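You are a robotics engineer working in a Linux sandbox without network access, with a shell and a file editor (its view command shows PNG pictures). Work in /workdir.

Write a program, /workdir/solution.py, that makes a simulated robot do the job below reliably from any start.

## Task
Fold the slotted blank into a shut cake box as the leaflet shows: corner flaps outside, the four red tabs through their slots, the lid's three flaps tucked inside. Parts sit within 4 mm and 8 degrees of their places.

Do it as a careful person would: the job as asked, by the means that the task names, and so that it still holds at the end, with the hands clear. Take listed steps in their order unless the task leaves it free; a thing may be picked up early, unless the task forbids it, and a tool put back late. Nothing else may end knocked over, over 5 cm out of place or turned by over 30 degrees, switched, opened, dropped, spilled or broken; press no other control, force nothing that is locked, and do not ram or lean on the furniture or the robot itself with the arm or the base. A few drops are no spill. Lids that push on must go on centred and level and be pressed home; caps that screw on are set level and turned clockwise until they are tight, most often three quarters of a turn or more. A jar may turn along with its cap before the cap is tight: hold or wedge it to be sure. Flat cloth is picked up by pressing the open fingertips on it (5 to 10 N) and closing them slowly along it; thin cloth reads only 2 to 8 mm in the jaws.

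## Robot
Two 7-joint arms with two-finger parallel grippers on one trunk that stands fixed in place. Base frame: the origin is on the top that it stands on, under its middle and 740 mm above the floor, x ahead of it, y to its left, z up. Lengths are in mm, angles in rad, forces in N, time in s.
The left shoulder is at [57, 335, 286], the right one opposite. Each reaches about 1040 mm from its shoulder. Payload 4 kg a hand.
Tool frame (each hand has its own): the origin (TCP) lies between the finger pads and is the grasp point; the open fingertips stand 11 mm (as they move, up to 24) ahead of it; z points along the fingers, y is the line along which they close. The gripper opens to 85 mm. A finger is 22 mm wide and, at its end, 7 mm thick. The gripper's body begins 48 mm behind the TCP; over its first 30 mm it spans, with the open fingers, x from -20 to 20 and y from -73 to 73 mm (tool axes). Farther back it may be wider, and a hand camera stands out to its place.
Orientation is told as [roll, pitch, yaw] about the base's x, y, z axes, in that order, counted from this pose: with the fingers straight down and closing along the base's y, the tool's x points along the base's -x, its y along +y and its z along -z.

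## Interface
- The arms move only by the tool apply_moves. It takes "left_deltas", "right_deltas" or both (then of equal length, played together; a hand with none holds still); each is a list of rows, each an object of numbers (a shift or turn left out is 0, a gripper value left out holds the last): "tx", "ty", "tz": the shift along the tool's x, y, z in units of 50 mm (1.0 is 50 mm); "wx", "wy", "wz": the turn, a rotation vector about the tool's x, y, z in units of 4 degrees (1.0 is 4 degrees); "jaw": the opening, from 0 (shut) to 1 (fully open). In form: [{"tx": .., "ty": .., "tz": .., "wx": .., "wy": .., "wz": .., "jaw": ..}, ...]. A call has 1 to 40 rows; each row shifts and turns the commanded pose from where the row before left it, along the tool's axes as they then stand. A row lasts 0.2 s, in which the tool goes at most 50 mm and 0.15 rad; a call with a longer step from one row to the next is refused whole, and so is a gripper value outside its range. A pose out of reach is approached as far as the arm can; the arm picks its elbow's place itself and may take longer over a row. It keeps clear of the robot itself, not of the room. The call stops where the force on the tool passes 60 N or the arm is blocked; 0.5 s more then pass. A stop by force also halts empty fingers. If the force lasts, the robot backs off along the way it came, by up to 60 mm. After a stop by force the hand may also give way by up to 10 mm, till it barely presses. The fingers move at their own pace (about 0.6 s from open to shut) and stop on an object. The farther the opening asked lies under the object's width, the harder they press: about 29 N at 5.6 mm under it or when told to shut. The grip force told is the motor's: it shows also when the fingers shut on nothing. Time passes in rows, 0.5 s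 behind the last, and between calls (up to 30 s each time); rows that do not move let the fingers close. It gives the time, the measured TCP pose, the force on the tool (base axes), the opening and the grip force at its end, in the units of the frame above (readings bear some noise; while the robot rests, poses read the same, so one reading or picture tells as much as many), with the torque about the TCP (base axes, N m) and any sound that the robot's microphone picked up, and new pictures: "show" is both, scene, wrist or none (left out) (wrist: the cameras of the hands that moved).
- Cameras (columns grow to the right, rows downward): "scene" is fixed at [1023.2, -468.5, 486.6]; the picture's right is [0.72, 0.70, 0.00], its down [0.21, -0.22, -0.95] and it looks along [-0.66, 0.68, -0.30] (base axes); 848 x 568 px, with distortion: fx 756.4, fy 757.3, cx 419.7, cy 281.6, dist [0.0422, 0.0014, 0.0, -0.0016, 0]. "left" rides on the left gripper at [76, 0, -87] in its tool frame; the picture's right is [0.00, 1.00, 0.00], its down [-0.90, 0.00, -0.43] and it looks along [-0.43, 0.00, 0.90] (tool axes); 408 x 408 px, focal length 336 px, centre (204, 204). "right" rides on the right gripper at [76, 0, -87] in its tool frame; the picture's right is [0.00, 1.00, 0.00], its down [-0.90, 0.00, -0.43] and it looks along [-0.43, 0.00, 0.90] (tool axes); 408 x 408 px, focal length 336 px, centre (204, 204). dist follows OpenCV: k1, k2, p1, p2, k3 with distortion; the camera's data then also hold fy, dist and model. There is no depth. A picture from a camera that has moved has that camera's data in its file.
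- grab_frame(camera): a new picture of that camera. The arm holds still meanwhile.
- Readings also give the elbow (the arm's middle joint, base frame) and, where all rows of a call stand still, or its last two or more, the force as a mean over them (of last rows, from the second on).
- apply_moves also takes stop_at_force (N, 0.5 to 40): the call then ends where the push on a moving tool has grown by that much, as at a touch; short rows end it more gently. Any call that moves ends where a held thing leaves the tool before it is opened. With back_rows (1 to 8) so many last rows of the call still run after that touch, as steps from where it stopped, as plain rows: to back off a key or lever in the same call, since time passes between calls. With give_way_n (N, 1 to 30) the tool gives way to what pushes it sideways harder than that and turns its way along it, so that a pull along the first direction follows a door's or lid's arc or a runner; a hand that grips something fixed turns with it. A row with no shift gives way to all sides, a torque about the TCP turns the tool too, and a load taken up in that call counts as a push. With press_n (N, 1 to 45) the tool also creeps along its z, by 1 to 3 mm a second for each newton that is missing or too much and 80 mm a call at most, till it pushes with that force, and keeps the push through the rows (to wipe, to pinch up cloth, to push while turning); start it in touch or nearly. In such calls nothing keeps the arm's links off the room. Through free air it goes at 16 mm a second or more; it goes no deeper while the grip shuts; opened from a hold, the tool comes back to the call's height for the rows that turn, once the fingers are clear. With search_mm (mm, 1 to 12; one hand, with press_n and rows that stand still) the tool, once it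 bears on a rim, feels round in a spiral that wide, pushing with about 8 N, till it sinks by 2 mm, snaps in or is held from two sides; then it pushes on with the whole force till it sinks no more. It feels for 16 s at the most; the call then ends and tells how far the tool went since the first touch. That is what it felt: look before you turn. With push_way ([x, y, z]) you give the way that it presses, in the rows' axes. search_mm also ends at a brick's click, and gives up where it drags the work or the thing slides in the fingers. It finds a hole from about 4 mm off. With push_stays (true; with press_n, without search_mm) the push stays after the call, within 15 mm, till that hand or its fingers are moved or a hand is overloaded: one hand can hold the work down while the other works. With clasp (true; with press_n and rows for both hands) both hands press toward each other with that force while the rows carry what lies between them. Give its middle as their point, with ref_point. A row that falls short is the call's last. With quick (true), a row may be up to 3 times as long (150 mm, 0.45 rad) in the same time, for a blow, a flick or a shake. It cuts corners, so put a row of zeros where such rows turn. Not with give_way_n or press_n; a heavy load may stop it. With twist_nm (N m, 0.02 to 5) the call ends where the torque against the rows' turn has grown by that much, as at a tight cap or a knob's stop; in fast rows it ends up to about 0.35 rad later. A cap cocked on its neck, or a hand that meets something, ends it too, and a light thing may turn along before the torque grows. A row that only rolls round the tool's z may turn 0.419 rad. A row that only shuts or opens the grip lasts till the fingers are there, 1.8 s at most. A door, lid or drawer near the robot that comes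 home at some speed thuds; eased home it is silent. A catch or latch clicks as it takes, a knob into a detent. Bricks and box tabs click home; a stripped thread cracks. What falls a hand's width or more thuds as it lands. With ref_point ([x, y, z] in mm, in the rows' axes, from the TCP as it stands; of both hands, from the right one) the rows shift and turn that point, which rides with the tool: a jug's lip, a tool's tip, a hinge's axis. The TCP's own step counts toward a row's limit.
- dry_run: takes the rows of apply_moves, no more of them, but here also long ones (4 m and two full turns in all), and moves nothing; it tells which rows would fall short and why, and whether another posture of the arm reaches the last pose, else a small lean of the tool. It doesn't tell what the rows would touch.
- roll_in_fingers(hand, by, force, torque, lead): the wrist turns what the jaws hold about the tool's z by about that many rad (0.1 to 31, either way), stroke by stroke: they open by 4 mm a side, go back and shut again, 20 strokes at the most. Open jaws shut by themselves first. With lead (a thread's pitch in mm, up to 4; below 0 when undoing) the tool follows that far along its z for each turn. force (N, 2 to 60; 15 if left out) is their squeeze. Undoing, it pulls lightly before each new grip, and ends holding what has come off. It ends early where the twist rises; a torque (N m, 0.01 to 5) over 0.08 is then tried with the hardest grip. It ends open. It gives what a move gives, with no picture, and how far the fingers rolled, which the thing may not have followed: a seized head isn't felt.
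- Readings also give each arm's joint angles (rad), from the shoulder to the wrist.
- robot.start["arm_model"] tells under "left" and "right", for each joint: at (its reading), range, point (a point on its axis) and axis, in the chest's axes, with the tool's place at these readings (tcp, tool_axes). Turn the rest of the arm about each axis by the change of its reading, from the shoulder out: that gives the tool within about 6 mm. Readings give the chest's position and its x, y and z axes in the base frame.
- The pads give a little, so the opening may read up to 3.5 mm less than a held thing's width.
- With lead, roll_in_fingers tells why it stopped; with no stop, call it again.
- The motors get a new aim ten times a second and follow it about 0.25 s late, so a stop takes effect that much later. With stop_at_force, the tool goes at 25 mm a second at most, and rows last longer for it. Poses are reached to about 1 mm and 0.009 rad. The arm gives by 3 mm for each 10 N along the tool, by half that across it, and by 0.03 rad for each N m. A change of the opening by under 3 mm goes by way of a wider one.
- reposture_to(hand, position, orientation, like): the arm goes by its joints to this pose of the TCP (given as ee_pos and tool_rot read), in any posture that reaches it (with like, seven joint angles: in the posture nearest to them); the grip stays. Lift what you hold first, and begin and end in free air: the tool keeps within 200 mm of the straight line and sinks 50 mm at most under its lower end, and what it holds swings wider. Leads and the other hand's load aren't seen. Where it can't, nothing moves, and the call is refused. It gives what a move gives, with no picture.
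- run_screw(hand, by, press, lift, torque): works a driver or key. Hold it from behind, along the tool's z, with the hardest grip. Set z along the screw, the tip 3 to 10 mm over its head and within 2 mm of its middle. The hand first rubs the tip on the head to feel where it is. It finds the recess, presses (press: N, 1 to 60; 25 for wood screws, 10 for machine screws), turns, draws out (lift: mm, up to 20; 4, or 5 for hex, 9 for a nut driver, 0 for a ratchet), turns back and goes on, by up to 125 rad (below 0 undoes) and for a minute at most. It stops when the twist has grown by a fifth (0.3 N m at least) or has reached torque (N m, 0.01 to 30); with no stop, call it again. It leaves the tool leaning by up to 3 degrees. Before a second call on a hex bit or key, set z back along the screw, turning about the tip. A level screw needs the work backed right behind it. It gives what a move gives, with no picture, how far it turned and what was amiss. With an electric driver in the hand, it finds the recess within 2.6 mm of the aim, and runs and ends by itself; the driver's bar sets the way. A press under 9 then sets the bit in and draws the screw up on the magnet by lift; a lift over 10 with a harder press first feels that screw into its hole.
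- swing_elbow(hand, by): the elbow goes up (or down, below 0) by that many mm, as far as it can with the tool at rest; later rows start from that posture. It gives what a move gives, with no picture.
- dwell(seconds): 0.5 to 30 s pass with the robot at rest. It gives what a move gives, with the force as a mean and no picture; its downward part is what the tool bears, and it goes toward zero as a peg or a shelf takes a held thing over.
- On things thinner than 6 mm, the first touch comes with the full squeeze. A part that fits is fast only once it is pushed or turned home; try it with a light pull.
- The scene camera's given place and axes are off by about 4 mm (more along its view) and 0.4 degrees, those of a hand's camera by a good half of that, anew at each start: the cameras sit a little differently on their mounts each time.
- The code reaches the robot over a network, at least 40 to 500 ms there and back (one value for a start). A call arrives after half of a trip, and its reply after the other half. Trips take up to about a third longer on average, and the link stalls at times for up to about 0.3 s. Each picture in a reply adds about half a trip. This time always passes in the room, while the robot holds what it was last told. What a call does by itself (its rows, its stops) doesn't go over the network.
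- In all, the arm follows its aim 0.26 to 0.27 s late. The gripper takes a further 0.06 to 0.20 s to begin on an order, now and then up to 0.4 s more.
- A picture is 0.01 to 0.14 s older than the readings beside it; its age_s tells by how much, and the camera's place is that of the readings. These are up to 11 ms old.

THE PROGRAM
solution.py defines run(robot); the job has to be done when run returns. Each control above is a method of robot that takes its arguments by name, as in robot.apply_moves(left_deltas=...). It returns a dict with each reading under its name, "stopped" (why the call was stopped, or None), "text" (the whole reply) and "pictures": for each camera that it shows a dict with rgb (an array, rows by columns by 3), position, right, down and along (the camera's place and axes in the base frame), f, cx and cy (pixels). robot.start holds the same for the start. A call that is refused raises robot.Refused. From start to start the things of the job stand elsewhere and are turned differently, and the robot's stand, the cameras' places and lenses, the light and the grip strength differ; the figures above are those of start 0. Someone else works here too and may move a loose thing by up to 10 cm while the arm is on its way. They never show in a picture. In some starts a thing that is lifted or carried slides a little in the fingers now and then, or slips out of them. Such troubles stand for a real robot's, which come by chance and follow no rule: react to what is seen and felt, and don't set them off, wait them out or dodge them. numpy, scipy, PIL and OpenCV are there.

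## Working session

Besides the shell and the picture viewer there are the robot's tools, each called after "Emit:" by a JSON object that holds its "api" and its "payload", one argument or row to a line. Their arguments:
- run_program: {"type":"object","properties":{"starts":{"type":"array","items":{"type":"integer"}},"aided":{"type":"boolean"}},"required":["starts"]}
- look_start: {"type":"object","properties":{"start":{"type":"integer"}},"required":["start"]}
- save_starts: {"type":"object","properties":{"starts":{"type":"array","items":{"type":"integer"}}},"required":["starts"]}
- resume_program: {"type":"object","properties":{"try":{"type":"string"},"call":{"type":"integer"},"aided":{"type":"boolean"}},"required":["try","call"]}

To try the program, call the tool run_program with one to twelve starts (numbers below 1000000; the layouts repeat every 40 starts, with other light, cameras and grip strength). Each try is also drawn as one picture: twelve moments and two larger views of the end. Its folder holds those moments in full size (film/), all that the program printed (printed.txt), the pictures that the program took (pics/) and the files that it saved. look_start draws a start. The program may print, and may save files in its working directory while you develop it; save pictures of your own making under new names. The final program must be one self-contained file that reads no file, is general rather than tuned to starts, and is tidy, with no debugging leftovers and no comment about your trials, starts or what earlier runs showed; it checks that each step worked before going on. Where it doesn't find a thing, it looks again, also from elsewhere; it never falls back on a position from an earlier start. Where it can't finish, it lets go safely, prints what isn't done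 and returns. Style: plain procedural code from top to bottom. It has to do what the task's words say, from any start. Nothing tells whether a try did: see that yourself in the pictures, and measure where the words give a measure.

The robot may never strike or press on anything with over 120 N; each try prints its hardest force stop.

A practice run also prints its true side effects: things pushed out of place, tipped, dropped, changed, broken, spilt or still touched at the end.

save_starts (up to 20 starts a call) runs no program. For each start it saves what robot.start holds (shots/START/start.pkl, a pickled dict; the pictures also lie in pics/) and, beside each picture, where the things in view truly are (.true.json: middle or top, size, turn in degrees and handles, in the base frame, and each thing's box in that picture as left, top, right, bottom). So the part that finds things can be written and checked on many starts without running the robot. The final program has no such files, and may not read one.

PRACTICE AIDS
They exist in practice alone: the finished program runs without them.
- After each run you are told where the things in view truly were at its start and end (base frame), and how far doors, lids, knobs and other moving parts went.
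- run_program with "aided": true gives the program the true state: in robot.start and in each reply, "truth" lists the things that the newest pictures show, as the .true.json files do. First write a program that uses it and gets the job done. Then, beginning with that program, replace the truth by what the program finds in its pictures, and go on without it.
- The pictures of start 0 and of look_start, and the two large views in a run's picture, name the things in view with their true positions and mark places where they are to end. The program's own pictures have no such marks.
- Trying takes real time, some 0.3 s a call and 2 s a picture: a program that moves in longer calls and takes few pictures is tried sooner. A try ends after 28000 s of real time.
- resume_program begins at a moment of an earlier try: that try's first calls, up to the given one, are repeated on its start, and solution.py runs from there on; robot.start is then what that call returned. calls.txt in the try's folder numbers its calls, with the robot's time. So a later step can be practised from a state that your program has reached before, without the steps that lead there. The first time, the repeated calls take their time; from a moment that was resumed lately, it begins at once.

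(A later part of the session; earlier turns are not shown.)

```bash
cd /workdir/runs; for s in 48 53 42; do echo "== $s"; n=$(grep -n "lid_job" 045_start$s/log.txt | tail -1 | cut -d: -f1); tail -n +$n 045_start$s/log.txt | grep -v "route\| leg " | head -28 | cut -c1-170; done
```

```text
== 48
362 1294 lid_job lid right 1.21
365 1302     see aim left ok 238/312 clash 0.01 shift [-0.1  1.1 -0.4] err [ 0.8  1.1 -0.5] frt-7 flt7 blt-9
367 1306   way left -38 28 -12 1 F [ 1. -2. 11.]
369 1312     see aim right ok 229/255 clash 0.00 shift [ 0.9 -1.5  0.3] err [1.3 0.2 0. ] frt-7 flt8 blt-9
370 1321   way right 0 25 -32 1 F [-1. -0.  1.]
373 1327     see inspect right ok 185/233 clash 0.00 shift [-0.4  0.9 -0.4] err [0.9 0.5 0.2] frt-7 tf-5 flt8 blt-9 unseen l frcf brcf
375 1335 resync [ 1.7 -0.5  2. ] 0.002
375 1335       scan left back wall 90 -> 12 gain 3268 of 7719
375 1335       scan left tuck flap 85 -> 0 gain 1133 of 2049
375 1335     see inspect left ok 179/310 clash 0.06 shift [-0.4 -0.1 -0.6] err [ 0.5  0.4 -0.4] frt-7 tf-90 bw-90 flt8 blt-9 unseen frcf brcf tf
377 1340       scan scene left dust flap 86 -> 3 gain 196 of 240
377 1340     see take_stock scene MISFIT 221/566 clash 0.61 shift [0. 0. 0.] err [ 0.5  0.4 -0.4] frt-7 tf-90 bw-90 flt8 blt-9 unseen frcf brcf tf
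379 1344       candidate [263.  61.  75.] 0 -67
379 1344       candidate [219. 102. 142.] 0 -143
379 1344       candidate [267.  85. 105.] 0 -66
398 1446       candidate [264.  66.  74.] 0 -62
398 1446       candidate [202.  81. 252.] 0 -55
398 1446       candidate [209.  76. 167.] 0 116
398 1446       candidate [203.  79. 252.] 0 -13
398 1446       candidate [261.  69.  77.] 0 -87
398 1446       candidate [210.  78. 166.] 0 132
398 1446       scan scene left dust flap 81 -> 3 gain 215 of 266
398 1446     see <genexpr> scene MISFIT 157/561 clash 0.57 shift [0. 0. 0.] err [3.  5.9 1.2] frt-7 tf-90 bw-90 flt8 blt-9 unseen frcf brcf tf
398 1446     see <genexpr> left MISFIT 47/169 clash 0.35 shift [0. 0. 0.] err [3.  5.9 1.2] frt-7 tf-90 bw-90 flt8 blt-9 unseen frcf brcf tf
398 1446     see <genexpr> left MISFIT 97/195 clash 0.59 shift [0. 0. 0.] err [3.  5.9 1.2] frt-7 tf-90 bw-90 flt8 blt-9 unseen frcf brcf tf
398 1446       scan left back right corner flap 90 -> 57 gain 129 of 964
398 1446     see <genexpr> left ok 137/263 clash 0.01 shift [-1.9 -6.  -1.4] err [ 1.1 -0.1 -0.2] frt-7 tf-90 brcf-40 bw-90 flt8 blt-9 unseen brcf tf
398 1446 room 9 views, origin in table frame [-144. -104.    0.] yaw -90
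== 53
350 1274 lid_job lid left 1.43
353 1288     see aim right ok 245/278 clash 0.01 shift [ 0.2  0.  -0.1] err [-0.2  0.5  0.4] frt-6
355 1292   way right 38 20 0 1 F [ 2.  1. 10.]
358 1298     see aim left ok 225/268 clash 0.00 shift [0.2 2.  0.4] err [0.6 1.5 0.8] frt-6
359 1307   way left 0 35 16 1 F [1. 3. 5.]
362 1313     see inspect left ok 137/171 clash 0.00 shift [-2.4 -1.6  3.4] err [0.1 0.9 0.2] frt-6 unseen l flcf blcf
364 1320 resync [-2.  -1.1  0.1] 0.005
364 1320       scan right back wall 90 -> 15 gain 4581 of 9461
364 1320       scan right tuck flap 87 -> 0 gain 1595 of 2510
364 1320       scan right right dust flap 93 -> 21 gain 809 of 1563
364 1320     see inspect right ok 194/284 clash 0.04 shift [-0.3 -0.9  0.1] err [-0.2  0.1  0.3] frt-6 bw-90 rdf-73 tf-87 unseen blcf tf rdf
366 1331     see take_stock scene ok 126/148 clash 0.01 shift [ 0.6  0.4 -0.7] err [ 0.4  0.6 -0.5] frt-6 bw-90 rdf-73 tf-87 unseen blcf tf rdf
369 1345       scan left front wall 90 -> 33 gain 719 of 719
369 1345     see look_closer left MISFIT 81/246 clash 0.75 shift [0. 0. 0.] err [ 0.4  0.6 -0.5] frt-6 bw-90 rdf-73 tf-87 unseen blcf tf rdf
372 1365     see look_closer left MISFIT 58/219 clash 1.03 shift [0. 0. 0.] err [ 0.4  0.6 -0.5] frt-6 bw-90 rdf-73 tf-87 unseen blcf tf rdf
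391 1468       candidate [146. 171. 245.] 0 57
391 1468       candidate [234. 131.  66.] 0 -23
391 1468       candidate [195. 141. 335.] 0 285
391 1468       candidate [175. 158. 244.] 0 0
391 1468       candidate [195. 141. 335.] 0 296
391 1468       candidate [223. 135.  64.] 0 12
391 1468       scan scene back left corner flap 90 -> 66 gain 118 of 1668
391 1468     see <genexpr> scene ok 135/145 clash 0.01 shift [ 4.3  5.5 -0.1] err [ 0.5  0.8 -0.2] frt-6 rw3 bw-90 rdf-73 blcf-23 tf-87 unseen blcf rdf
391 1468     see <genexpr> left MISFIT 76/129 clash 0.35 shift [0. 0. 0.] err [ 0.5  0.8 -0.2] frt-6 rw3 bw-90 rdf-73 blcf-23 tf-87 unseen blcf rdf
391 1468     see <genexpr> left MISFIT 123/292 clash 0.88 shift [0. 0. 0.] err [ 0.5  0.8 -0.2] frt-6 rw3 bw-90 rdf-73 blcf-23 tf-87 unseen blcf rdf
391 1468     see <genexpr> left MISFIT 199/495 clash 0.57 shift [0. 0. 0.] err [ 0.5  0.8 -0.2] frt-6 rw3 bw-90 rdf-73 blcf-23 tf-87 unseen blcf rdf
391 1468 room 9 views, origin in table frame [  32. -104.    0.] yaw -90
391 1468 posture left 0 False [325. 260. 320.] [-0.4  0.  -0.9] 2.3
== 42
444 1387 lid_job lid left 1.40
448 1400     see aim right ok 253/314 clash 0.01 shift [ 0.4 -0.2  0.3] err [-0.2 -0.8  0.5] frt-8 flt-13
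450 1404   way right 38 20 12 1 F [ 1.  0. 10.]
453 1411     see aim left ok 202/232 clash 0.00 shift [ 0.4  1.  -0.2] err [-0.2 -0.   0.2] frt-8 flt-13
454 1420   way left 0 25 16 1 F [ 0. -2.  2.]
457 1426       scan left front left corner flap 90 -> 12 gain 127 of 146
457 1426     see inspect left ok 123/142 clash 0.00 shift [-0.4 -1.1  1.5] err [ 0.5 -0.3  0.3] frt-8 flcf-76 flt-13 tf-5 unseen l flcf blcf
459 1433       scan right back wall 90 -> 0 gain 3123 of 7640
459 1433       scan right tuck flap 85 -> 0 gain 1034 of 2005
459 1433       scan right front left corner flap 12 -> 45 gain 671 of 1363
459 1433       scan right right dust flap 95 -> 0 gain 738 of 1494
459 1433     see inspect right MISFIT 214/342 clash 0.11 shift [0. 0. 0.] err [ 0.5 -0.3  0.3] frt-8 flcf-76 flt-13 tf-5 unseen l flcf blcf
462 1442       scan scene front left corner flap 12 -> 57 gain 383 of 605
462 1442     see take_stock scene ok 103/139 clash 0.03 shift [-1.1  0.3 -0.4] err [-0.7 -0.1 -0.1] frt-8 l3 flcf-30 flt-13 tf-5 unseen l flcf
465 1452     see look_closer left ok 191/235 clash 0.00 shift [ 0.8 -0.3 -0. ] err [ 0.2 -0.4 -0.1] frt-7 flcf-30 flt-13 tf-5 unseen l flcf
470 1465     see look_closer right ok 127/144 clash 0.00 shift [-0.1  0.1  0.4] err [ 0.1 -0.2  0.2] frt-7 flcf-30 flt-13 tf-5 unseen l flcf
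475 1481       scan right front left corner flap 58 -> 84 gain 244 of 1189
475 1481     see look_closer right ok 184/234 clash 0.00 shift [-0.5 -0.3 -0.1] err [-0.4 -0.5  0.1] frt-7 flt-13 tf-5
477 1491 STATE [195.  69. -14.] t0 fw90 bw90 l92 tf85 lw89 ldf93 flcf90 flt76 blcf90 blt83 rw90 rdf96 frcf90 frt82 brcf90 brt82 real 1732
477 1491  TRUE [196.  69. 346.  -0.] fw90 bw90 l89 tf90 lw90 ldf94 flcf88 flt89 blcf89 blt87 rw90 rdf94 frcf89 frt89 brcf89 brt87
477 1491 end t0 fw90 bw90 l92 tf85 lw89 ldf93 flcf90 flt76 blcf90 blt83 rw90 rdf96 frcf90 frt82 brcf90 brt82
```

```bash
cd /workdir/src; ./lg 045_start43 | head -120
```

```text
 0 0 room 3 views, origin in table frame [-240. -112. 0.] yaw 46
 22 104 room 11 views, origin in table frame [-264. -112. 0.] yaw 45
 22 104 TRUE [ 231. -322. -139. -0.] fw12 bw-0 l-0 tf16 lw14 ldf14 flcf10 flt16 blcf10 blt16 rw14 rdf14 frcf10 brcf10 brt16
 22 104 carry right drag [ 231. -322. 221.] -> [ 131. -147. 221.]
 28 148 way right base [ 10. -35. 2.] [ 0.4 -0. -0.9] F [-0. 1. 13.]
 31 159 resync [-2. -1.5 -0.6] 0.004
 34 165 TRUE [ 134. -162. -139. 0.] fw12 bw-0 l0 tf16 lw14 ldf14 flcf10 flt16 blcf10 blt16 rw14 rdf14 frcf10 frt16 brcf10 brt16
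 39 182 REFUSED left [-1.32 -0.75 -2.16 1.36 -0.63 1.35 0.73] [-1.28 -0.81 -2.28 1.48 -0.64 1.15 -0.89] [ 0.19 0.23 0.02 1.64 -0.08 1.68 -0.04]
 41 185 REFUSED left [-1.32 -0.8 -2.17 1.4 -0.67 1.29 -0.03] [-1.28 -0.81 -2.28 1.48 -0.64 1.15 -0.89] [ 0.19 0.23 0.02 1.64 -0.08 1.68 -0.04]
 43 187 REFUSED left [-1.32 -0.82 -2.17 1.42 -0.68 1.26 -0.4 ] [-1.28 -0.81 -2.28 1.48 -0.64 1.15 -0.89] [ 0.19 0.23 0.02 1.64 -0.08 1.68 -0.04]
 44 187 REFUSED left [-1.32 -0.82 -2.17 1.42 -0.68 1.26 -0.4 ] [-1.28 -0.81 -2.28 1.48 -0.64 1.15 -0.89] [ 0.19 0.23 0.02 1.64 -0.08 1.68 -0.04]
 45 187 REFUSED left [-1.32 -0.82 -2.17 1.42 -0.68 1.26 -0.4 ] [-1.28 -0.81 -2.28 1.48 -0.64 1.15 -0.1 ] [ 0.19 0.23 0.02 1.64 -0.08 1.68 -0.04]
 46 187 REFUSED left [-1.32 -0.82 -2.17 1.42 -0.68 1.26 -0.4 ] [-1.28 -0.81 -2.28 1.48 -0.64 1.15 -0.1 ] [ 0.19 0.23 0.02 1.64 -0.08 1.68 -0.04]
 47 187 REFUSED left [-1.32 -0.82 -2.17 1.42 -0.68 1.26 -0.4 ] [-1.28 -0.81 -2.28 1.48 -0.64 1.15 -0.1 ] [ 0.19 0.23 0.02 1.64 -0.08 1.68 -0.04]
 48 187 REFUSED left [-1.32 -0.82 -2.17 1.42 -0.68 1.26 -0.4 ] [-1.28 -0.81 -2.28 1.48 -0.64 1.15 -0.1 ] [ 0.19 0.23 0.02 1.64 -0.08 1.68 -0.04]
 49 187 REFUSED left [-1.32 -0.82 -2.17 1.42 -0.68 1.26 -0.4 ] [-1.28 -0.81 -2.28 1.48 -0.64 1.15 -1.67] [ 0.19 0.23 0.02 1.64 -0.08 1.68 -0.04]
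 50 187 REFUSED left [-1.32 -0.82 -2.17 1.42 -0.68 1.26 -0.4 ] [-1.3 -0.81 -2.23 1.45 -0.66 1.21 -1.04] [ 0.19 0.23 0.02 1.64 -0.08 1.68 -0.04]
 51 187 REFUSED left [-1.32 -0.82 -2.17 1.42 -0.68 1.26 -0.4 ] [-1.3 -0.81 -2.23 1.45 -0.66 1.21 -1.04] [ 0.19 0.23 0.02 1.64 -0.08 1.68 -0.04]
 52 187 REFUSED left [-1.32 -0.82 -2.17 1.42 -0.68 1.26 -0.4 ] [-1.3 -0.81 -2.23 1.45 -0.66 1.21 -1.04] [ 0.19 0.23 0.02 1.64 -0.08 1.68 -0.04]
 55 192 REFUSED left [-1.29 -0.7 -2.15 1.25 -0.57 1.47 -0.92] [-1.28 -0.81 -2.28 1.48 -0.64 1.15 -2.46] [ 0.19 0.23 0.02 1.64 -0.08 1.68 -0.04]
 58 197 REFUSED left [-1.3 -0.8 -2.16 1.38 -0.66 1.31 -1.88] [-1.28 -0.81 -2.28 1.48 -0.64 1.15 -2.46] [ 0.19 0.23 0.02 1.64 -0.08 1.68 -0.04]
 59 197 REFUSED left [-1.3 -0.8 -2.16 1.38 -0.66 1.31 -1.88] [-1.28 -0.81 -2.28 1.48 -0.64 1.15 -2.46] [ 0.19 0.23 0.02 1.64 -0.08 1.68 -0.04]
 60 197 REFUSED left [-1.3 -0.8 -2.16 1.38 -0.66 1.31 -1.88] [-1.28 -0.81 -2.28 1.48 -0.64 1.15 -2.46] [ 0.19 0.23 0.02 1.64 -0.08 1.68 -0.04]
 61 197 REFUSED left [-1.3 -0.8 -2.16 1.38 -0.66 1.31 -1.88] [-1.28 -0.81 -2.28 1.48 -0.64 1.15 0.68] [ 0.19 0.23 0.02 1.64 -0.08 1.68 -0.04]
 62 197 REFUSED left [-1.3 -0.8 -2.16 1.38 -0.66 1.31 -1.88] [-1.29 -0.8 -2.2 1.41 -0.66 1.26 -1.03] [ 0.19 0.23 0.02 1.64 -0.08 1.68 -0.04]
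 63 197 REFUSED left [-1.3 -0.8 -2.16 1.38 -0.66 1.31 -1.88] [-1.29 -0.8 -2.2 1.41 -0.66 1.26 -1.03] [ 0.19 0.23 0.02 1.64 -0.08 1.68 -0.04]
 64 197 REFUSED left [-1.3 -0.8 -2.16 1.38 -0.66 1.31 -1.88] [-1.29 -0.8 -2.2 1.41 -0.66 1.26 -1.03] [ 0.19 0.23 0.02 1.64 -0.08 1.68 -0.04]
 80 267 side_wall_job left wall left 0.87
 86 281 way right back wall [-35. 95. 0.] [ 0.2 -0.2 -1. ] F [-1. 2. 18.]
 92 303 way left -38 20 0 -1 F [ 0. -0. 1.]
 94 307 resync [1.9 3.1 0.9] 0.004
 98 318 resync [ 1. -1.2 2.2] 0.002
101 326 TRUE [ 133. -162. -139. 0.] fw12 bw-0 l0 tf16 lw91 ldf14 flcf10 flt16 blcf10 blt16 rw14 rdf14 frcf10 frt16 brcf10 brt16
101 326 carry right pinch [ 133. -162. 221.] -> [133. -12. 71.]
106 349 way right left wall 15 18 -1 F [-0. 0. 1.]
109 358 resync [ 0.6 2.8 -2.8] 0.002
112 366 carry right drag [133. -12. 71.] -> [ 83. -187. 71.]
118 378 way right base [-10. -35. 2.] [-0.4 0. -0.9] F [-3. -2. 13.]
121 388 resync [3.4 0.5 0.1] 0.006
121 388 scan right left wall 89 -> 129 gain 2825 of 2961
124 394 scan scene left dust flap 14 -> 90 gain 890 of 907
124 394 scan scene front left cf 10 -> 84 gain 318 of 330
124 394 scan scene back left cf 11 -> 84 gain 454 of 467
126 399 TRUE [ 100. -137. -294. 0.] fw12 bw-0 l0 tf16 lw89 ldf14 flcf10 flt16 blcf10 blt16 rw14 rdf14 frcf10 frt16 brcf10 brt16
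132 451 side_wall_job right wall right 0.46
158 492 way left base [-32. 32. 2.] [-0. -0.6 -0.8] F [ 4. 3. 21.]
163 512 way right -38 10 0 1 F [ 0. -0. 1.]
180 548 REFUSED left [ 0.47 -1.16 -1.56 1.83 0.36 0.96 0.57] [ 0.52 -1.16 -1.5 1.97 0.36 1.2 0.63] [ 0.18 0.23 0. 1.64 -0.07 1.68 -0.05]
201 575 TRUE [ 101. -138. -294. 0.] fw12 bw0 l-0 tf16 lw89 ldf14 flcf10 flt16 blcf10 blt16 rw92 rdf14 frcf10 frt16 brcf10 brt16
201 575 tab_job front right tab right 0.96
210 597 REFUSED left [-0.66 -0.49 -1.43 0.83 0. 1.64 0.16] [-0.47 -0.49 -1.32 0.74 0.09 1.67 0.18] [ 0.18 0.23 0. 1.64 -0.07 1.68 -0.05]
212 602 REFUSED left [-0.62 -0.52 -1.35 0.91 -0.03 1.55 0.24] [-0.49 -0.61 -1.18 1.04 -0.09 1.45 0.3 ] [ 0.18 0.23 0. 1.64 -0.07 1.68 -0.05]
220 614 REFUSED left [ 0.3 -0.47 -1.16 1.56 0.86 1.58 -0.47] [ 1.17 -1.12 -1.5 1.65 0.56 1.26 -2.93] [ 0.18 0.23 0. 1.64 -0.07 1.68 -0.05]
220 614 TROUBLE no clear way for the left arm
222 622 TRUE [ 101. -138. -294. 0.] fw12 bw0 l-0 tf16 lw89 ldf14 flcf10 flt16 blcf10 blt16 rw92 rdf14 frcf10 frt16 brcf10 brt16
222 622 tab_job back left tab right 1.14
229 634 way left base [ 0. -31. 0.] [ 0. 0.3 -1. ] F [ 4. 4. 20.]
235 652 way right 0 32 -1 F [ 0. 1. -1.]
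237 655 resync [-1.4 1.7 -1.8] 0.003
244 678 resync [ 0.9 -2.7 2. ] 0.005
247 684 TRUE [ 102. -140. -294. 0.] fw12 bw-0 l-0 tf16 lw89 ldf14 flcf10 flt16 blcf9 blt88 rw92 rdf14 frcf10 frt16 brcf10 brt16
247 684 tab_job front right tab right 0.94
271 725 way left base [-32. 32. 2.] [-0. -0.6 -0.8] F [ 4. 3. 22.]
276 737 way right 0 0 1 F [3. 1. 2.]
278 740 resync [-0.9 -2.3 -2. ] 0.003
282 749 resync [-1.5 2.1 0.2] 0.003
294 777 TRUE [ 102. -140. -294. 0.] fw10 bw-0 l-0 tf16 lw89 ldf14 flcf10 flt16 blcf9 blt88 rw92 rdf14 frcf6 frt90 brcf10 brt16
294 777 carry right pinch [ 102. -141. 66.] -> [ 27. -191. 111.]
299 795 way right right wall 15 36 -1 F [0. 1. 0.]
305 808 TRUE [ 28. -191. -249. 0.] fw10 bw-0 l0 tf16 lw89 ldf14 flcf10 flt16 blcf9 blt88 rw90 rdf14 frcf6 frt90 brcf10 brt16
305 808 tab_job back right tab right 1.29
312 824 way left base [ 0. -29. 4.] [ 0. 0.6 -0.8] F [ 5. -2. 22.]
322 849 way right 0 32 -1 F [ 0. -0. 1.]
324 852 resync [ 0.2 2.9 -2.1] 0.003
330 868 resync [-2.6 0.9 1.4] 0.004
333 876 TRUE [ 27. -191. -250. 0.] fw10 bw0 l-0 tf16 lw89 ldf14 flcf10 flt16 blcf9 blt88 rw90 rdf14 frcf6 frt90 brcf9 brt86
333 876 tab_job front left tab right 1.25
364 927 way left base [-36. 34. 2.] [-0.4 -0.4 -0.8] F [ 6. -2. 22.]
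368 940 way right 0 -32 1 F [-0. 0. -0.]
370 942 resync [-0.1 -2.8 1.7] 0.004
374 954 resync [ 0.9 0.4 -2.4] 0.005
398 992 TRUE [ 27. -191. -250. 0.] fw10 bw0 l-0 tf16 lw89 ldf14 flcf7 flt89 blcf9 blt88 rw90 rdf14 frcf6 frt90 brcf9 brt86
398 992 loosen_flap_job back right cf right 1.31
404 1006 way left base [ 0. -29. 4.] [ 0. 0.6 -0.8] F [ 3. 0. 20.]
409 1028 way right 43 0 16 -1 F [-1. -2. 1.]
416 1046 resync [ 0.7 -0.6 2.4] 0.003
419 1055 TRUE [ 27. -191. -250. 0.] fw10 bw0 l-0 tf16 lw89 ldf14 flcf8 flt89 blcf9 blt88 rw90 rdf14 frcf6 frt90 brcf47 brt86
419 1055 loosen_flap_job back left cf right 0.89
425 1067 way left base [-32. -31. 0.] [ 0. 0.3 -1. ] F [ 6. -1. 18.]
429 1086 way right 43 6 32 1 F [-1. -0. 0.]
431 1090 resync [ 1.9 -2. 0. ] 0.002
431 1090 scan right back left cf 52 -> 6 gain 1602 of 3620
436 1104 resync [ 0.7 -0. -2.6] 0.003
439 1110 TRUE [ 28. -192. -250. 0.] fw10 bw-0 l-0 tf16 lw89 ldf14 flcf8 flt89 blcf8 blt88 rw90 rdf14 frcf6 frt90 brcf47 brt86
439 1110 loosen_flap_job back left cf right 1.00
445 1128 way left base [ 5. -33. 0.] [ 0.2 0.2 -1. ] F [ 6. -2. 21.]
449 1148 way right 43 6 32 -1 F [-1. -0. 0.]
451 1152 resync [3.3 0.2 0.2] 0.006
451 1152 scan right back left cf 52 -> 6 gain 923 of 3235
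456 1166 resync [-0.3 1.5 2.7] 0.004
465 1199 TRUE [ 28. -192. -250. 0.] fw10 bw0 l-0 tf16 lw89 ldf14 flcf8 flt89 blcf8 blt88 rw90 rdf14 frcf6 frt90 brcf47 brt86
465 1199 loosen_flap_job back left cf right 1.24
472 1216 way left base [ 5. -33. 0.] [ 0.2 0.2 -1. ] F [ 5. -3. 20.]
477 1237 way right 43 6 32 1 F [-0. 0. -0.]
479 1241 resync [ 1.4 2.2 -0.5] 0.003
479 1241 scan right back left cf 52 -> 6 gain 1677 of 3910
486 1267 TRUE [ 28. -192. -251. -0.] fw10 bw-0 l0 tf16 lw89 ldf14 flcf8 flt89 blcf8 blt88 rw90 rdf14 frcf6 frt90 brcf46 brt86
486 1267 loosen_flap_job back left cf right 1.28
493 1281 way left base [-32. -32. 2.] [ 0. 0.6 -0.8] F [ 3. -1. 21.]
498 1301 way right 43 6 32 1 F [ 1. -0. -1.]
500 1305 scan right back left cf 52 -> 9 gain 1578 of 3594
507 1325 TRUE [ 29. -191. -252. -0.] fw10 bw0 l-0 tf16 lw89 ldf14 flcf8 flt89 blcf10 blt88 rw90 rdf14 frcf6 frt90 brcf46 brt86
507 1325 loosen_flap_job back left cf right 0.99
514 1338 way left base [-32. -31. 0.] [ 0. 0.3 -1. ] F [ 4. -1. 19.]
518 1358 way right 43 6 32 -1 F [-4. 7. 18.]
520 1362 scan right back left cf 52 -> 30 gain 481 of 3041
527 1383 TRUE [ 30. -190. -253. -0.] fw10 bw0 l-0 tf16 lw89 ldf14 flcf8 flt89 blcf31 blt88 rw90 rdf14 frcf6 frt90 brcf46 brt86
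527 1383 end t0 fw10 bw0 l0 tf16 lw89 ldf16 flcf9 flt95 blcf31 blt97 rw91 rdf15 frcf10 frt93 brcf48 brt78
```

View /workdir/runs/045_start43/film.png

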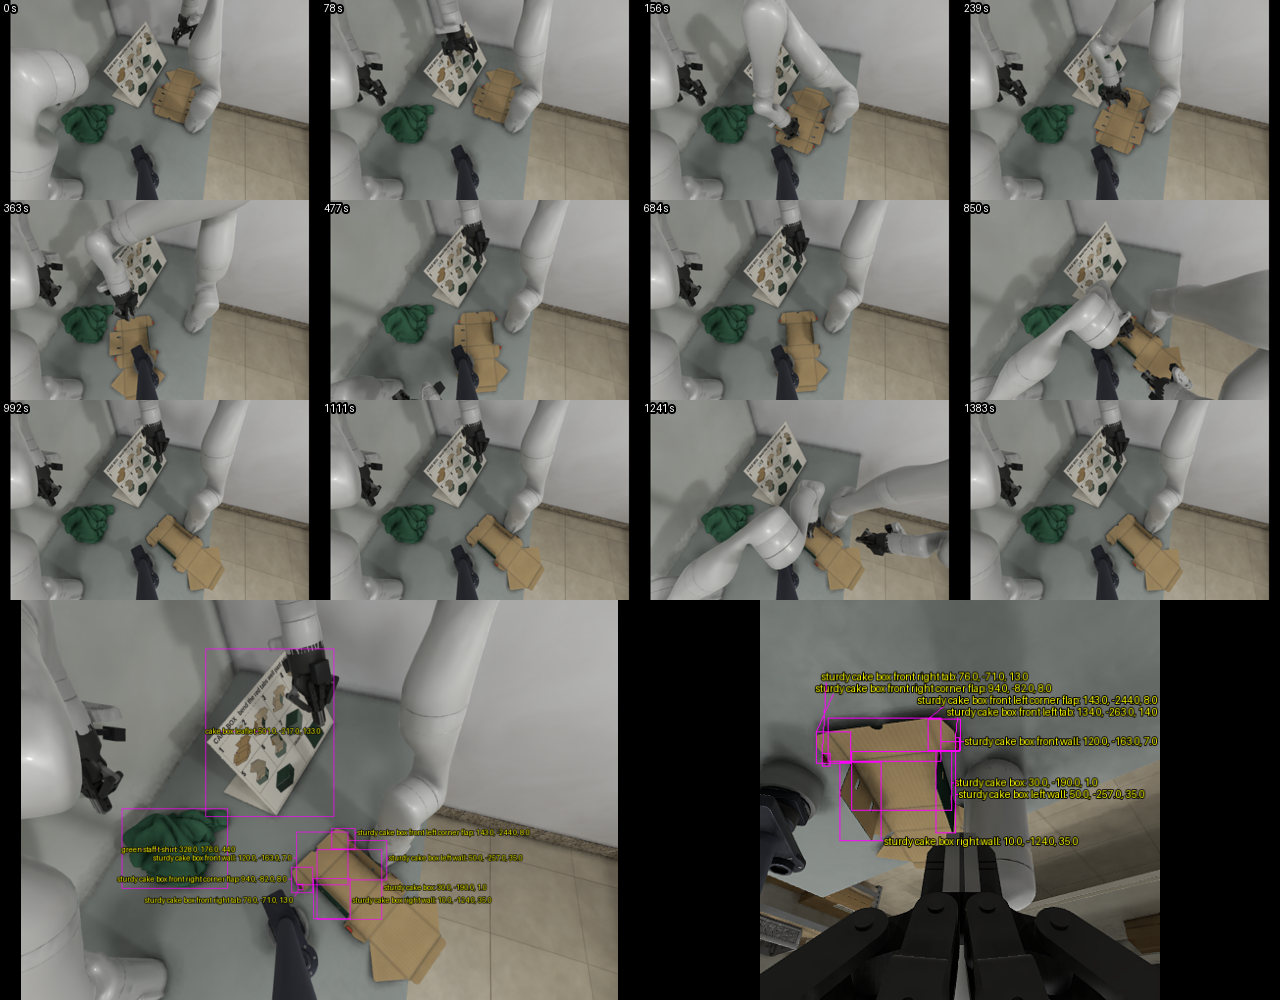

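```bash
cd /workdir/runs; grep posture 045_start43/log.txt 045_start47/log.txt 045_start76/log.txt 042_start3/log.txt 042_start6/log.txt | cut -c1-140; python -c "
import cv2,numpy as np
cv2.imwrite('../work/v.png',np.hstack([cv2.imread(f'045_start{s}/map2.png') for s in (43,47,76)]))"; grep " see \|scan" 045_start43/log.txt | awk '$1>=424 && $1<=436' | cut -c1-160
```

```text
045_start43/log.txt:  0    0 posture left -35 True [325. 200. 320.] [-0.3  0.2 -0.9] 0.8
045_start43/log.txt:  0    0 posture right 0 False [ 325. -260.  320.] [-0.4  0.  -0.9] 1.6
045_start43/log.txt: 22  104 posture left -35 True [325. 200. 320.] [-0.3  0.2 -0.9] 0.9
045_start43/log.txt: 22  104 posture right 0 False [ 325. -260.  320.] [-0.4  0.  -0.9] 2.3
045_start47/log.txt:  0    0 posture left -35 True [325. 200. 320.] [-0.3  0.2 -0.9] 0.8
045_start47/log.txt:  0    0 posture right 0 False [ 325. -260.  320.] [-0.4  0.  -0.9] 2.3
045_start47/log.txt: 19  103 posture left -35 True [325. 200. 320.] [-0.3  0.2 -0.9] 0.9
045_start47/log.txt: 19  103 posture right 0 False [ 325. -260.  320.] [-0.4  0.  -0.9] 2.3
045_start47/log.txt:577 1772 posture left -35 True [325. 200. 320.] [-0.3  0.2 -0.9] 0.9
045_start47/log.txt:577 1772 posture right 0 False [ 325. -260.  320.] [-0.4  0.  -0.9] 2.3
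045_start76/log.txt:  0    0 posture left -35 True [325. 260. 320.] [-0.1  0.4 -0.9] 0.8
045_start76/log.txt:  0    0 posture right 0 False [ 325. -260.  320.] [-0.4  0.  -0.9] 2.3
045_start76/log.txt: 23  116 posture left -25 True [265. 260. 320.] [-0.1  0.4 -0.9] 0.8
045_start76/log.txt: 23  116 posture right 0 False [ 325. -260.  320.] [-0.4  0.  -0.9] 2.3
045_start76/log.txt:152  592 posture left -25 True [265. 260. 320.] [-0.1  0.4 -0.9] 0.8
045_start76/log.txt:152  592 posture right 0 False [ 325. -260.  320.] [-0.4  0.  -0.9] 2.3
045_start76/log.txt:504 1688 posture left -25 True [265. 260. 320.] [-0.1  0.4 -0.9] 0.8
045_start76/log.txt:504 1688 posture right 0 False [ 325. -260.  320.] [-0.4  0.  -0.9] 0.8
042_start3/log.txt:  0    0 posture left -35 True [325. 200. 320.] [-0.3  0.2 -0.9] 0.8
042_start3/log.txt:  0    0 posture right 0 False [ 325. -260.  320.] [-0.4  0.  -0.9] 1.6
042_start6/log.txt:  0    0 posture left -25 True [265. 260. 320.] [-0.1  0.4 -0.9] 0.8
042_start6/log.txt:  0    0 posture right 0 False [ 325. -260.  320.] [-0.4  0.  -0.9] 0.8
042_start6/log.txt: 21  105 posture left -25 True [265. 260. 320.] [-0.1  0.4 -0.9] 0.8
042_start6/log.txt: 21  105 posture right 0 False [ 325. -260.  320.] [-0.4  0.  -0.9] 2.3
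428 1078     see aim right ok 103/132 clash 0.01 shift [-0.  -1.  -0.3] err [-0.4  1.2  0. ] 
431 1090       scan right back left corner flap 52 -> 6 gain 1602 of 3620
431 1090     see inspect right ok 105/134 clash 0.01 shift [ 1.  -0.2 -0.4] err [ 0.3  1.3 -0. ] 
436 1104     see inspect left ok 163/212 clash 0.01 shift [-0.1  0.3  0.3] err [ 0.2 -0.7  0.1] 
```

View /workdir/work/v.png

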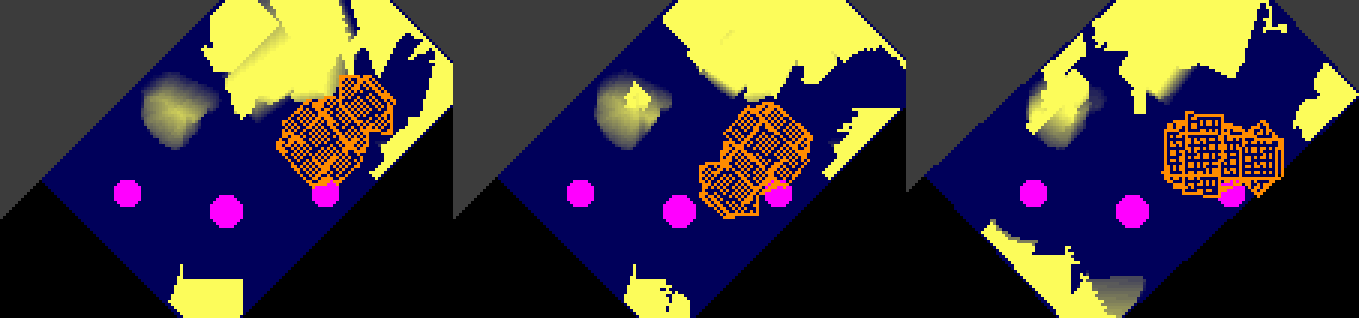

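```bash
cd /workdir/src; cat > t26.py <<'E'
import glob,re,collections,sys
R=collections.defaultdict(list)
for d in sorted(glob.glob('../runs/0[34]*_start*')):
    if int(d.split('/')[-1][:3])<int(sys.argv[1]): continue
    try: L=open(d+'/log.txt').read().split('\n')
    except: continue
    cur=None
    for l in L:
        w=l.split()
        if len(w)<3: continue
        if w[2].endswith('_job'): cur=[w[2],''.join(x[0] for x in w[3:-2]),None]
        elif w[2]=='way' and cur: cur[2]=l.split('way')[1].split('F')[0].split()[1:]
        elif w[2]=='TROUBLE': cur=None
        elif w[2]=='TRUE' and cur:
            m=re.search(r' %s(-?\d+)'%cur[1],l)
            if m and cur[2]: R[cur[0]+('T' if cur[1]=='tf' else '')].append((tuple(cur[2]),int(m.group(1)),cur[1],d.split('/')[-1]))
            cur=None
good={'side_wall_job':87,'tab_job':75,'loosen_flap_job':40,'front_corner_job':90,'back_corner_job':90,'lid_flap_job':91,'lid_flap_jobT':80,'lid_job':86}
for j,rs in R.items():
    if j not in good: continue
    print(j,len(rs),'bad:',[(' '.join(r[0]),r[1],r[2],r[3][:3]+r[3][9:]) for r in rs if r[1]<good[j]])
    print('    ok:',dict(collections.Counter(' '.join(r[0][-3:-1]) for r in rs if r[1]>=good[j])))
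E
python t26.py 36; cat t16.py; sed -n 1,36p t_eye.py
```

```text
from t_eye import *
def load(d,c):
    for name,value in pickle.loads(zlib.decompress(open(f'../runs/{d}/state_{c:03d}.z','rb').read())).items():
        globals().setdefault(name,{}).update(value)
    ROOM['bare']=KEEP['bare'];set_room(*[np.unpackbits(b)[:GRID_SIZE.prod()].reshape(GRID_SIZE).astype(bool) for b in KEEP['room'][:2]],KEEP['room'][2]);set_parking()
import sys,os,pickle,zlib,time,glob,json
os.chdir('/workdir/src')
for f in 'a_geo b_arm c_room d_move e_ways f_jobs g_plan h_eye h_card h_room h_look'.split():
    if os.path.exists(f+'.py'): exec(compile(open(f+'.py').read(),f+'.py','exec'))
DBG={}
def note(*a,**k): print(*a)
def note_way(ways,*name): ways[-1]['name']=name
np.set_printoptions(suppress=True,precision=2,linewidth=170)
sys.path.insert(0,'../work');from room import things
def fresh():
    for c in CAMERAS: LENS[c].update(tints=np.zeros((200,200),'f4'),error=np.zeros(6))
def start(n):
    fresh();s=pickle.load(open(f'../shots/{n}/start.pkl','rb'));s['time']=0;take_readings(s)
    for h in HANDS: ARM[h].update(tool=ARM[h]['measured'],opening=85,way=None,since=0)
    return s,[take_view(s['pictures'][c],c) for c in CAMERAS]
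def shot(f):
    s=pickle.load(open(f,'rb'));s['picture']['rgb']=cv2.imdecode(np.frombuffer(s['picture']['rgb'],'u1'),1)
    for h in HANDS: ARM[h].update(s['arms'][h])
    return s
def montage(ims,cols,name='../work/v.png'):
    ims=list(ims)+[0*ims[0]]*(-len(ims)%cols);cv2.imwrite(name,np.vstack([np.hstack(ims[i:i+cols]) for i in range(0,len(ims),cols)]))
def brief(n): return ''.join(w[0] for w in n.split())
FIT={}
def note_fit(v,f,a,c): FIT.update(t='%d/%d clash %.2f'%(f.sum(),len(f),c/max(a,1)),share=f.mean() if len(f) else 1,clash=c/max(a,1))
def note_room(local,things,views): DBG.update(local=local,things=things)
def room_picture(n,size=2):
    h=(DBG['things']*(GRID[...,2]+10)).max(2);im=np.dstack([(ROOM['table'][...,0]>0)*90+0*h,h*.9,h*.9]).astype('u1');im[in_walls(DBG['local'][:,:,10])]=(60,60,60);im[(gap_to_stand(GRID[:,:,5])<0)]=(255,0,255)
    im=cv2.resize(im[::-1,::-1],None,fx=size,fy=size,interpolation=0).copy()
    def P(p): return [int((150.5-(p[1]+750)/10)*size),int((105.5-(p[0]+350)/10)*size)]
    if BOX['place'] is not None:
        for p in moved(on_table(BOX['place']),card_dots(BOX['shape'])[::4]): cv2.circle(im,P(p),1,(0,140,255),-1)
    for t in things(n%40).values():
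        if 'leaflet' in t['name']: cv2.polylines(im,[np.array([P(p) for p in moved(on_table([*t['centre'][:2],t['yaw']]),[(210,98,0),(210,-98,0),(-210,-98,0),(-210,98,0)])])],True,(0,0,255))
        if 'shirt' in t['name']: cv2.circle(im,P(t['centre']),10*size,(0,200,0))
    for h in HANDS: cv2.circle(im,P(ARM[h]['parking']),0) if 0 else cv2.circle(im,P(ARM[h]['parking'][:3,3]),4,(255,255,255),-1)
    cv2.putText(im,str(n),(4,20),0,.6,(255,255,255),2);return imTraceback (most recent call last):
  File "/workdir/src/t26.py", line 15, in <module>
    m=re.search(r' %s(-?\d+)'%cur[1],l)
    return _compile(pattern, flags).search(string)
           ~~~~~~~~^^^^^^^^^^^^^^^^
    p = _compiler.compile(pattern, flags)
    p = _parser.parse(p, flags)
    p = _parse_sub(source, state, flags & SRE_FLAG_VERBOSE, 0)
    itemsappend(_parse(source, state, verbose, nested + 1,
                ~~~~~~^^^^^^^^^^^^^^^^^^^^^^^^^^^^^^^^^^^^
                       not nested and not items))
                       ^^^^^^^^^^^^^^^^^^^^^^^^^
    raise source.error("missing ), unterminated subpattern",
                       source.tell() - start)
re.PatternError: missing ), unterminated subpattern at position 1
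```

```bash
cd /workdir/src; grep -h REFUSED ../runs/045_start47/log.txt | cut -c1-170; grep -n "refus\|Refus" -i ../runs/045_start43/calls.txt ../runs/045_start43/printed.txt | head; ./lg 045_start47 218 275; ./lg 045_start76 115 165;  ./lg 045_start76 434 470
```

```text
256  829 REFUSED left [-1.44 -0.88 -2.2   1.53 -0.55  1.06  0.42] [-1.32 -0.85 -2.33  1.32 -0.63  0.91  0.03] [ 0.17  0.23 -0.    1.64 -0.07  1.69 -0.04]
258  830 REFUSED left [-1.37 -0.88 -2.23  1.4  -0.66  1.04  0.34] [-1.32 -0.85 -2.33  1.32 -0.63  0.91  0.03] [ 0.17  0.23 -0.    1.64 -0.07  1.69 -0.04]
259  830 REFUSED left [-1.37 -0.88 -2.23  1.4  -0.66  1.04  0.34] [-1.32 -0.85 -2.33  1.32 -0.63  0.91  0.03] [ 0.17  0.23 -0.    1.64 -0.07  1.69 -0.04]
260  830 REFUSED left [-1.37 -0.88 -2.23  1.4  -0.66  1.04  0.34] [-1.32 -0.85 -2.33  1.32 -0.63  0.91  0.03] [ 0.17  0.23 -0.    1.64 -0.07  1.69 -0.04]
352 1078 REFUSED right [ 2.21 -0.44 -0.56  1.66 -0.5  -0.19 -2.13] [ 1.63 -0.77  0.03  1.96 -0.94  0.02 -2.26] [-1.36 -0.78 -2.18  1.63 -1.04  1.26 -1.05]
357 1085 REFUSED right [ 1.63 -0.51 -0.4   1.54 -0.44  0.   -1.63] [ 1.47 -0.51 -0.33  1.55 -0.68  0.04 -1.33] [-1.36 -0.78 -2.18  1.63 -1.04  1.26 -1.05]
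219 715 resync [2.2 1.1 0.7] 0.004
222 722 TRUE [ 264. -239. 18. 0.] fw10 bw0 l-0 tf16 lw90 ldf14 flcf5 flt90 blcf50 blt87 rw90 rdf14 frcf5 frt90 brcf47 brt88
222 722 carry right pinch [ 264. -239. 18.] -> [ 114. -139. -117.]
226 742 way right left wall 15 -36 1 F [-0. -1. 1.]
229 751 resync [-0. 0.4 2.6] 0.003
232 756 carry right pinch [ 114. -139. -117.] -> [ 239. -164. -162.]
235 768 way right left wall -20 0 1 F [-0. 0. -0.]
238 775 resync [-0.5 -2.1 2.2] 0.002
241 783 TRUE [ 239. -164. -162. -0.] fw10 bw-0 l0 tf16 lw90 ldf14 flcf5 flt90 blcf50 blt87 rw90 rdf14 frcf5 frt90 brcf47 brt88
241 783 carry right pinch [ 238. -164. -162.] -> [ 288. -314. -147.]
245 800 way right left wall -20 36 -1 F [-0. -0. -1.]
248 807 resync [-1.3 -0. -2.1] 0.004
251 813 TRUE [ 288. -315. -147. 0.] fw10 bw-0 l0 tf16 lw89 ldf14 flcf5 flt90 blcf50 blt87 rw90 rdf14 frcf5 frt90 brcf47 brt88
251 813 carry left pinch [ 287. -315. -147.] -> [ 287. -190. -162.]
256 829 REFUSED left [-1.44 -0.88 -2.2 1.53 -0.55 1.06 0.42] [-1.32 -0.85 -2.33 1.32 -0.63 0.91 0.03] [ 0.17 0.23 -0. 1.64 -0.07 1.69 -0.04]
258 830 REFUSED left [-1.37 -0.88 -2.23 1.4 -0.66 1.04 0.34] [-1.32 -0.85 -2.33 1.32 -0.63 0.91 0.03] [ 0.17 0.23 -0. 1.64 -0.07 1.69 -0.04]
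259 830 REFUSED left [-1.37 -0.88 -2.23 1.4 -0.66 1.04 0.34] [-1.32 -0.85 -2.33 1.32 -0.63 0.91 0.03] [ 0.17 0.23 -0. 1.64 -0.07 1.69 -0.04]
260 830 REFUSED left [-1.37 -0.88 -2.23 1.4 -0.66 1.04 0.34] [-1.32 -0.85 -2.33 1.32 -0.63 0.91 0.03] [ 0.17 0.23 -0. 1.64 -0.07 1.69 -0.04]
260 830 TROUBLE no clear way for the left arm
264 836 TRUE [ 288. -315. -147. 0.] fw10 bw-0 l0 tf16 lw89 ldf14 flcf5 flt90 blcf50 blt87 rw90 rdf14 frcf5 frt90 brcf47 brt88
264 836 carry right pinch [ 287. -315. -147.] -> [ 237. -215. -147.]
268 855 way right left wall -20 36 -1 F [ 0. -0. 0.]
271 861 resync [-2.2 0.2 -1. ] 0.003
273 866 TRUE [ 237. -216. -147. 0.] fw10 bw0 l0 tf16 lw90 ldf14 flcf5 flt90 blcf50 blt87 rw90 rdf14 frcf5 frt90 brcf47 brt88
273 866 front_corner_job front left cf left 1.32
117 448 TRUE [ 216. -287. 101. 0.] fw10 bw0 l0 tf16 lw90 ldf14 flcf5 flt90 blcf10 blt16 rw93 rdf14 frcf10 frt16 brcf10 brt16
117 448 tab_job back right tab left 1.13
123 464 way right base [ 5. -33. 0.] [ 0.2 0.2 -1. ] F [-0. -2. 25.]
126 482 TROUBLE the left hand was stopped: stopped in row 20 (left hand): the arm was blocked (arm near the robot's body); the commanded pose is now t
127 483 TROUBLE the left hand was stopped: stopped in row 3 (left hand): the arm was blocked (arm near the robot's body); the commanded pose is now th
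152 592 room 9 views, origin in table frame [-200. -160. 0.] yaw 46
152 592 TRUE [ 218. -291. 101. 0.] fw10 bw-0 l0 tf16 lw90 ldf14 flcf5 flt90 blcf10 blt16 rw93 rdf14 frcf10 frt16 brcf9 brt84
152 592 carry right pinch [ 218. -291. 101.] -> [ 243. -241. 206.]
156 631 way right left wall -20 18 -1 F [ 1. 0. -1.]
161 644 TRUE [ 242. -241. 206. 0.] fw10 bw-0 l0 tf16 lw90 ldf14 flcf5 flt90 blcf10 blt16 rw93 rdf14 frcf10 frt16 brcf9 brt84
161 644 tab_job back left tab right 1.22
434 1433 TRUE [ 197. -223. 221. 91.] fw90 bw90 l0 tf88 lw90 ldf94 flcf89 flt90 blcf90 blt88 rw92 rdf95 frcf89 frt90 brcf90 brt89
434 1433 set_down_job (0, 80) left 0.89
438 1454 way right left wall 0 45 -1 F [ 0. -0. 2.]
442 1464 TRUE [ 252. -284. 221. -0.] fw90 bw90 l0 tf88 lw90 ldf94 flcf89 flt90 blcf89 blt88 rw92 rdf95 frcf89 frt90 brcf90 brt89
442 1464 lid_job lid right 1.39
449 1484 way left -38 20 -12 1 F [-1. -3. 11.]
453 1498 way right 0 25 0 1 F [-0. 3. 17.]
456 1504 scan right front wall 90 -> 63 gain 2384 of 2878
456 1504 scan right lid 90 -> 51 gain 15808 of 24564
458 1509 scan left front wall 63 -> 81 gain 3089 of 25556
465 1536 TRUE [ 251. -287. 221. -0.] fw88 bw90 l49 tf70 lw90 ldf94 flcf88 flt90 blcf89 blt88 rw92 rdf98 frcf89 frt89 brcf90 brt89
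465 1536 lid_job lid right 1.47
```

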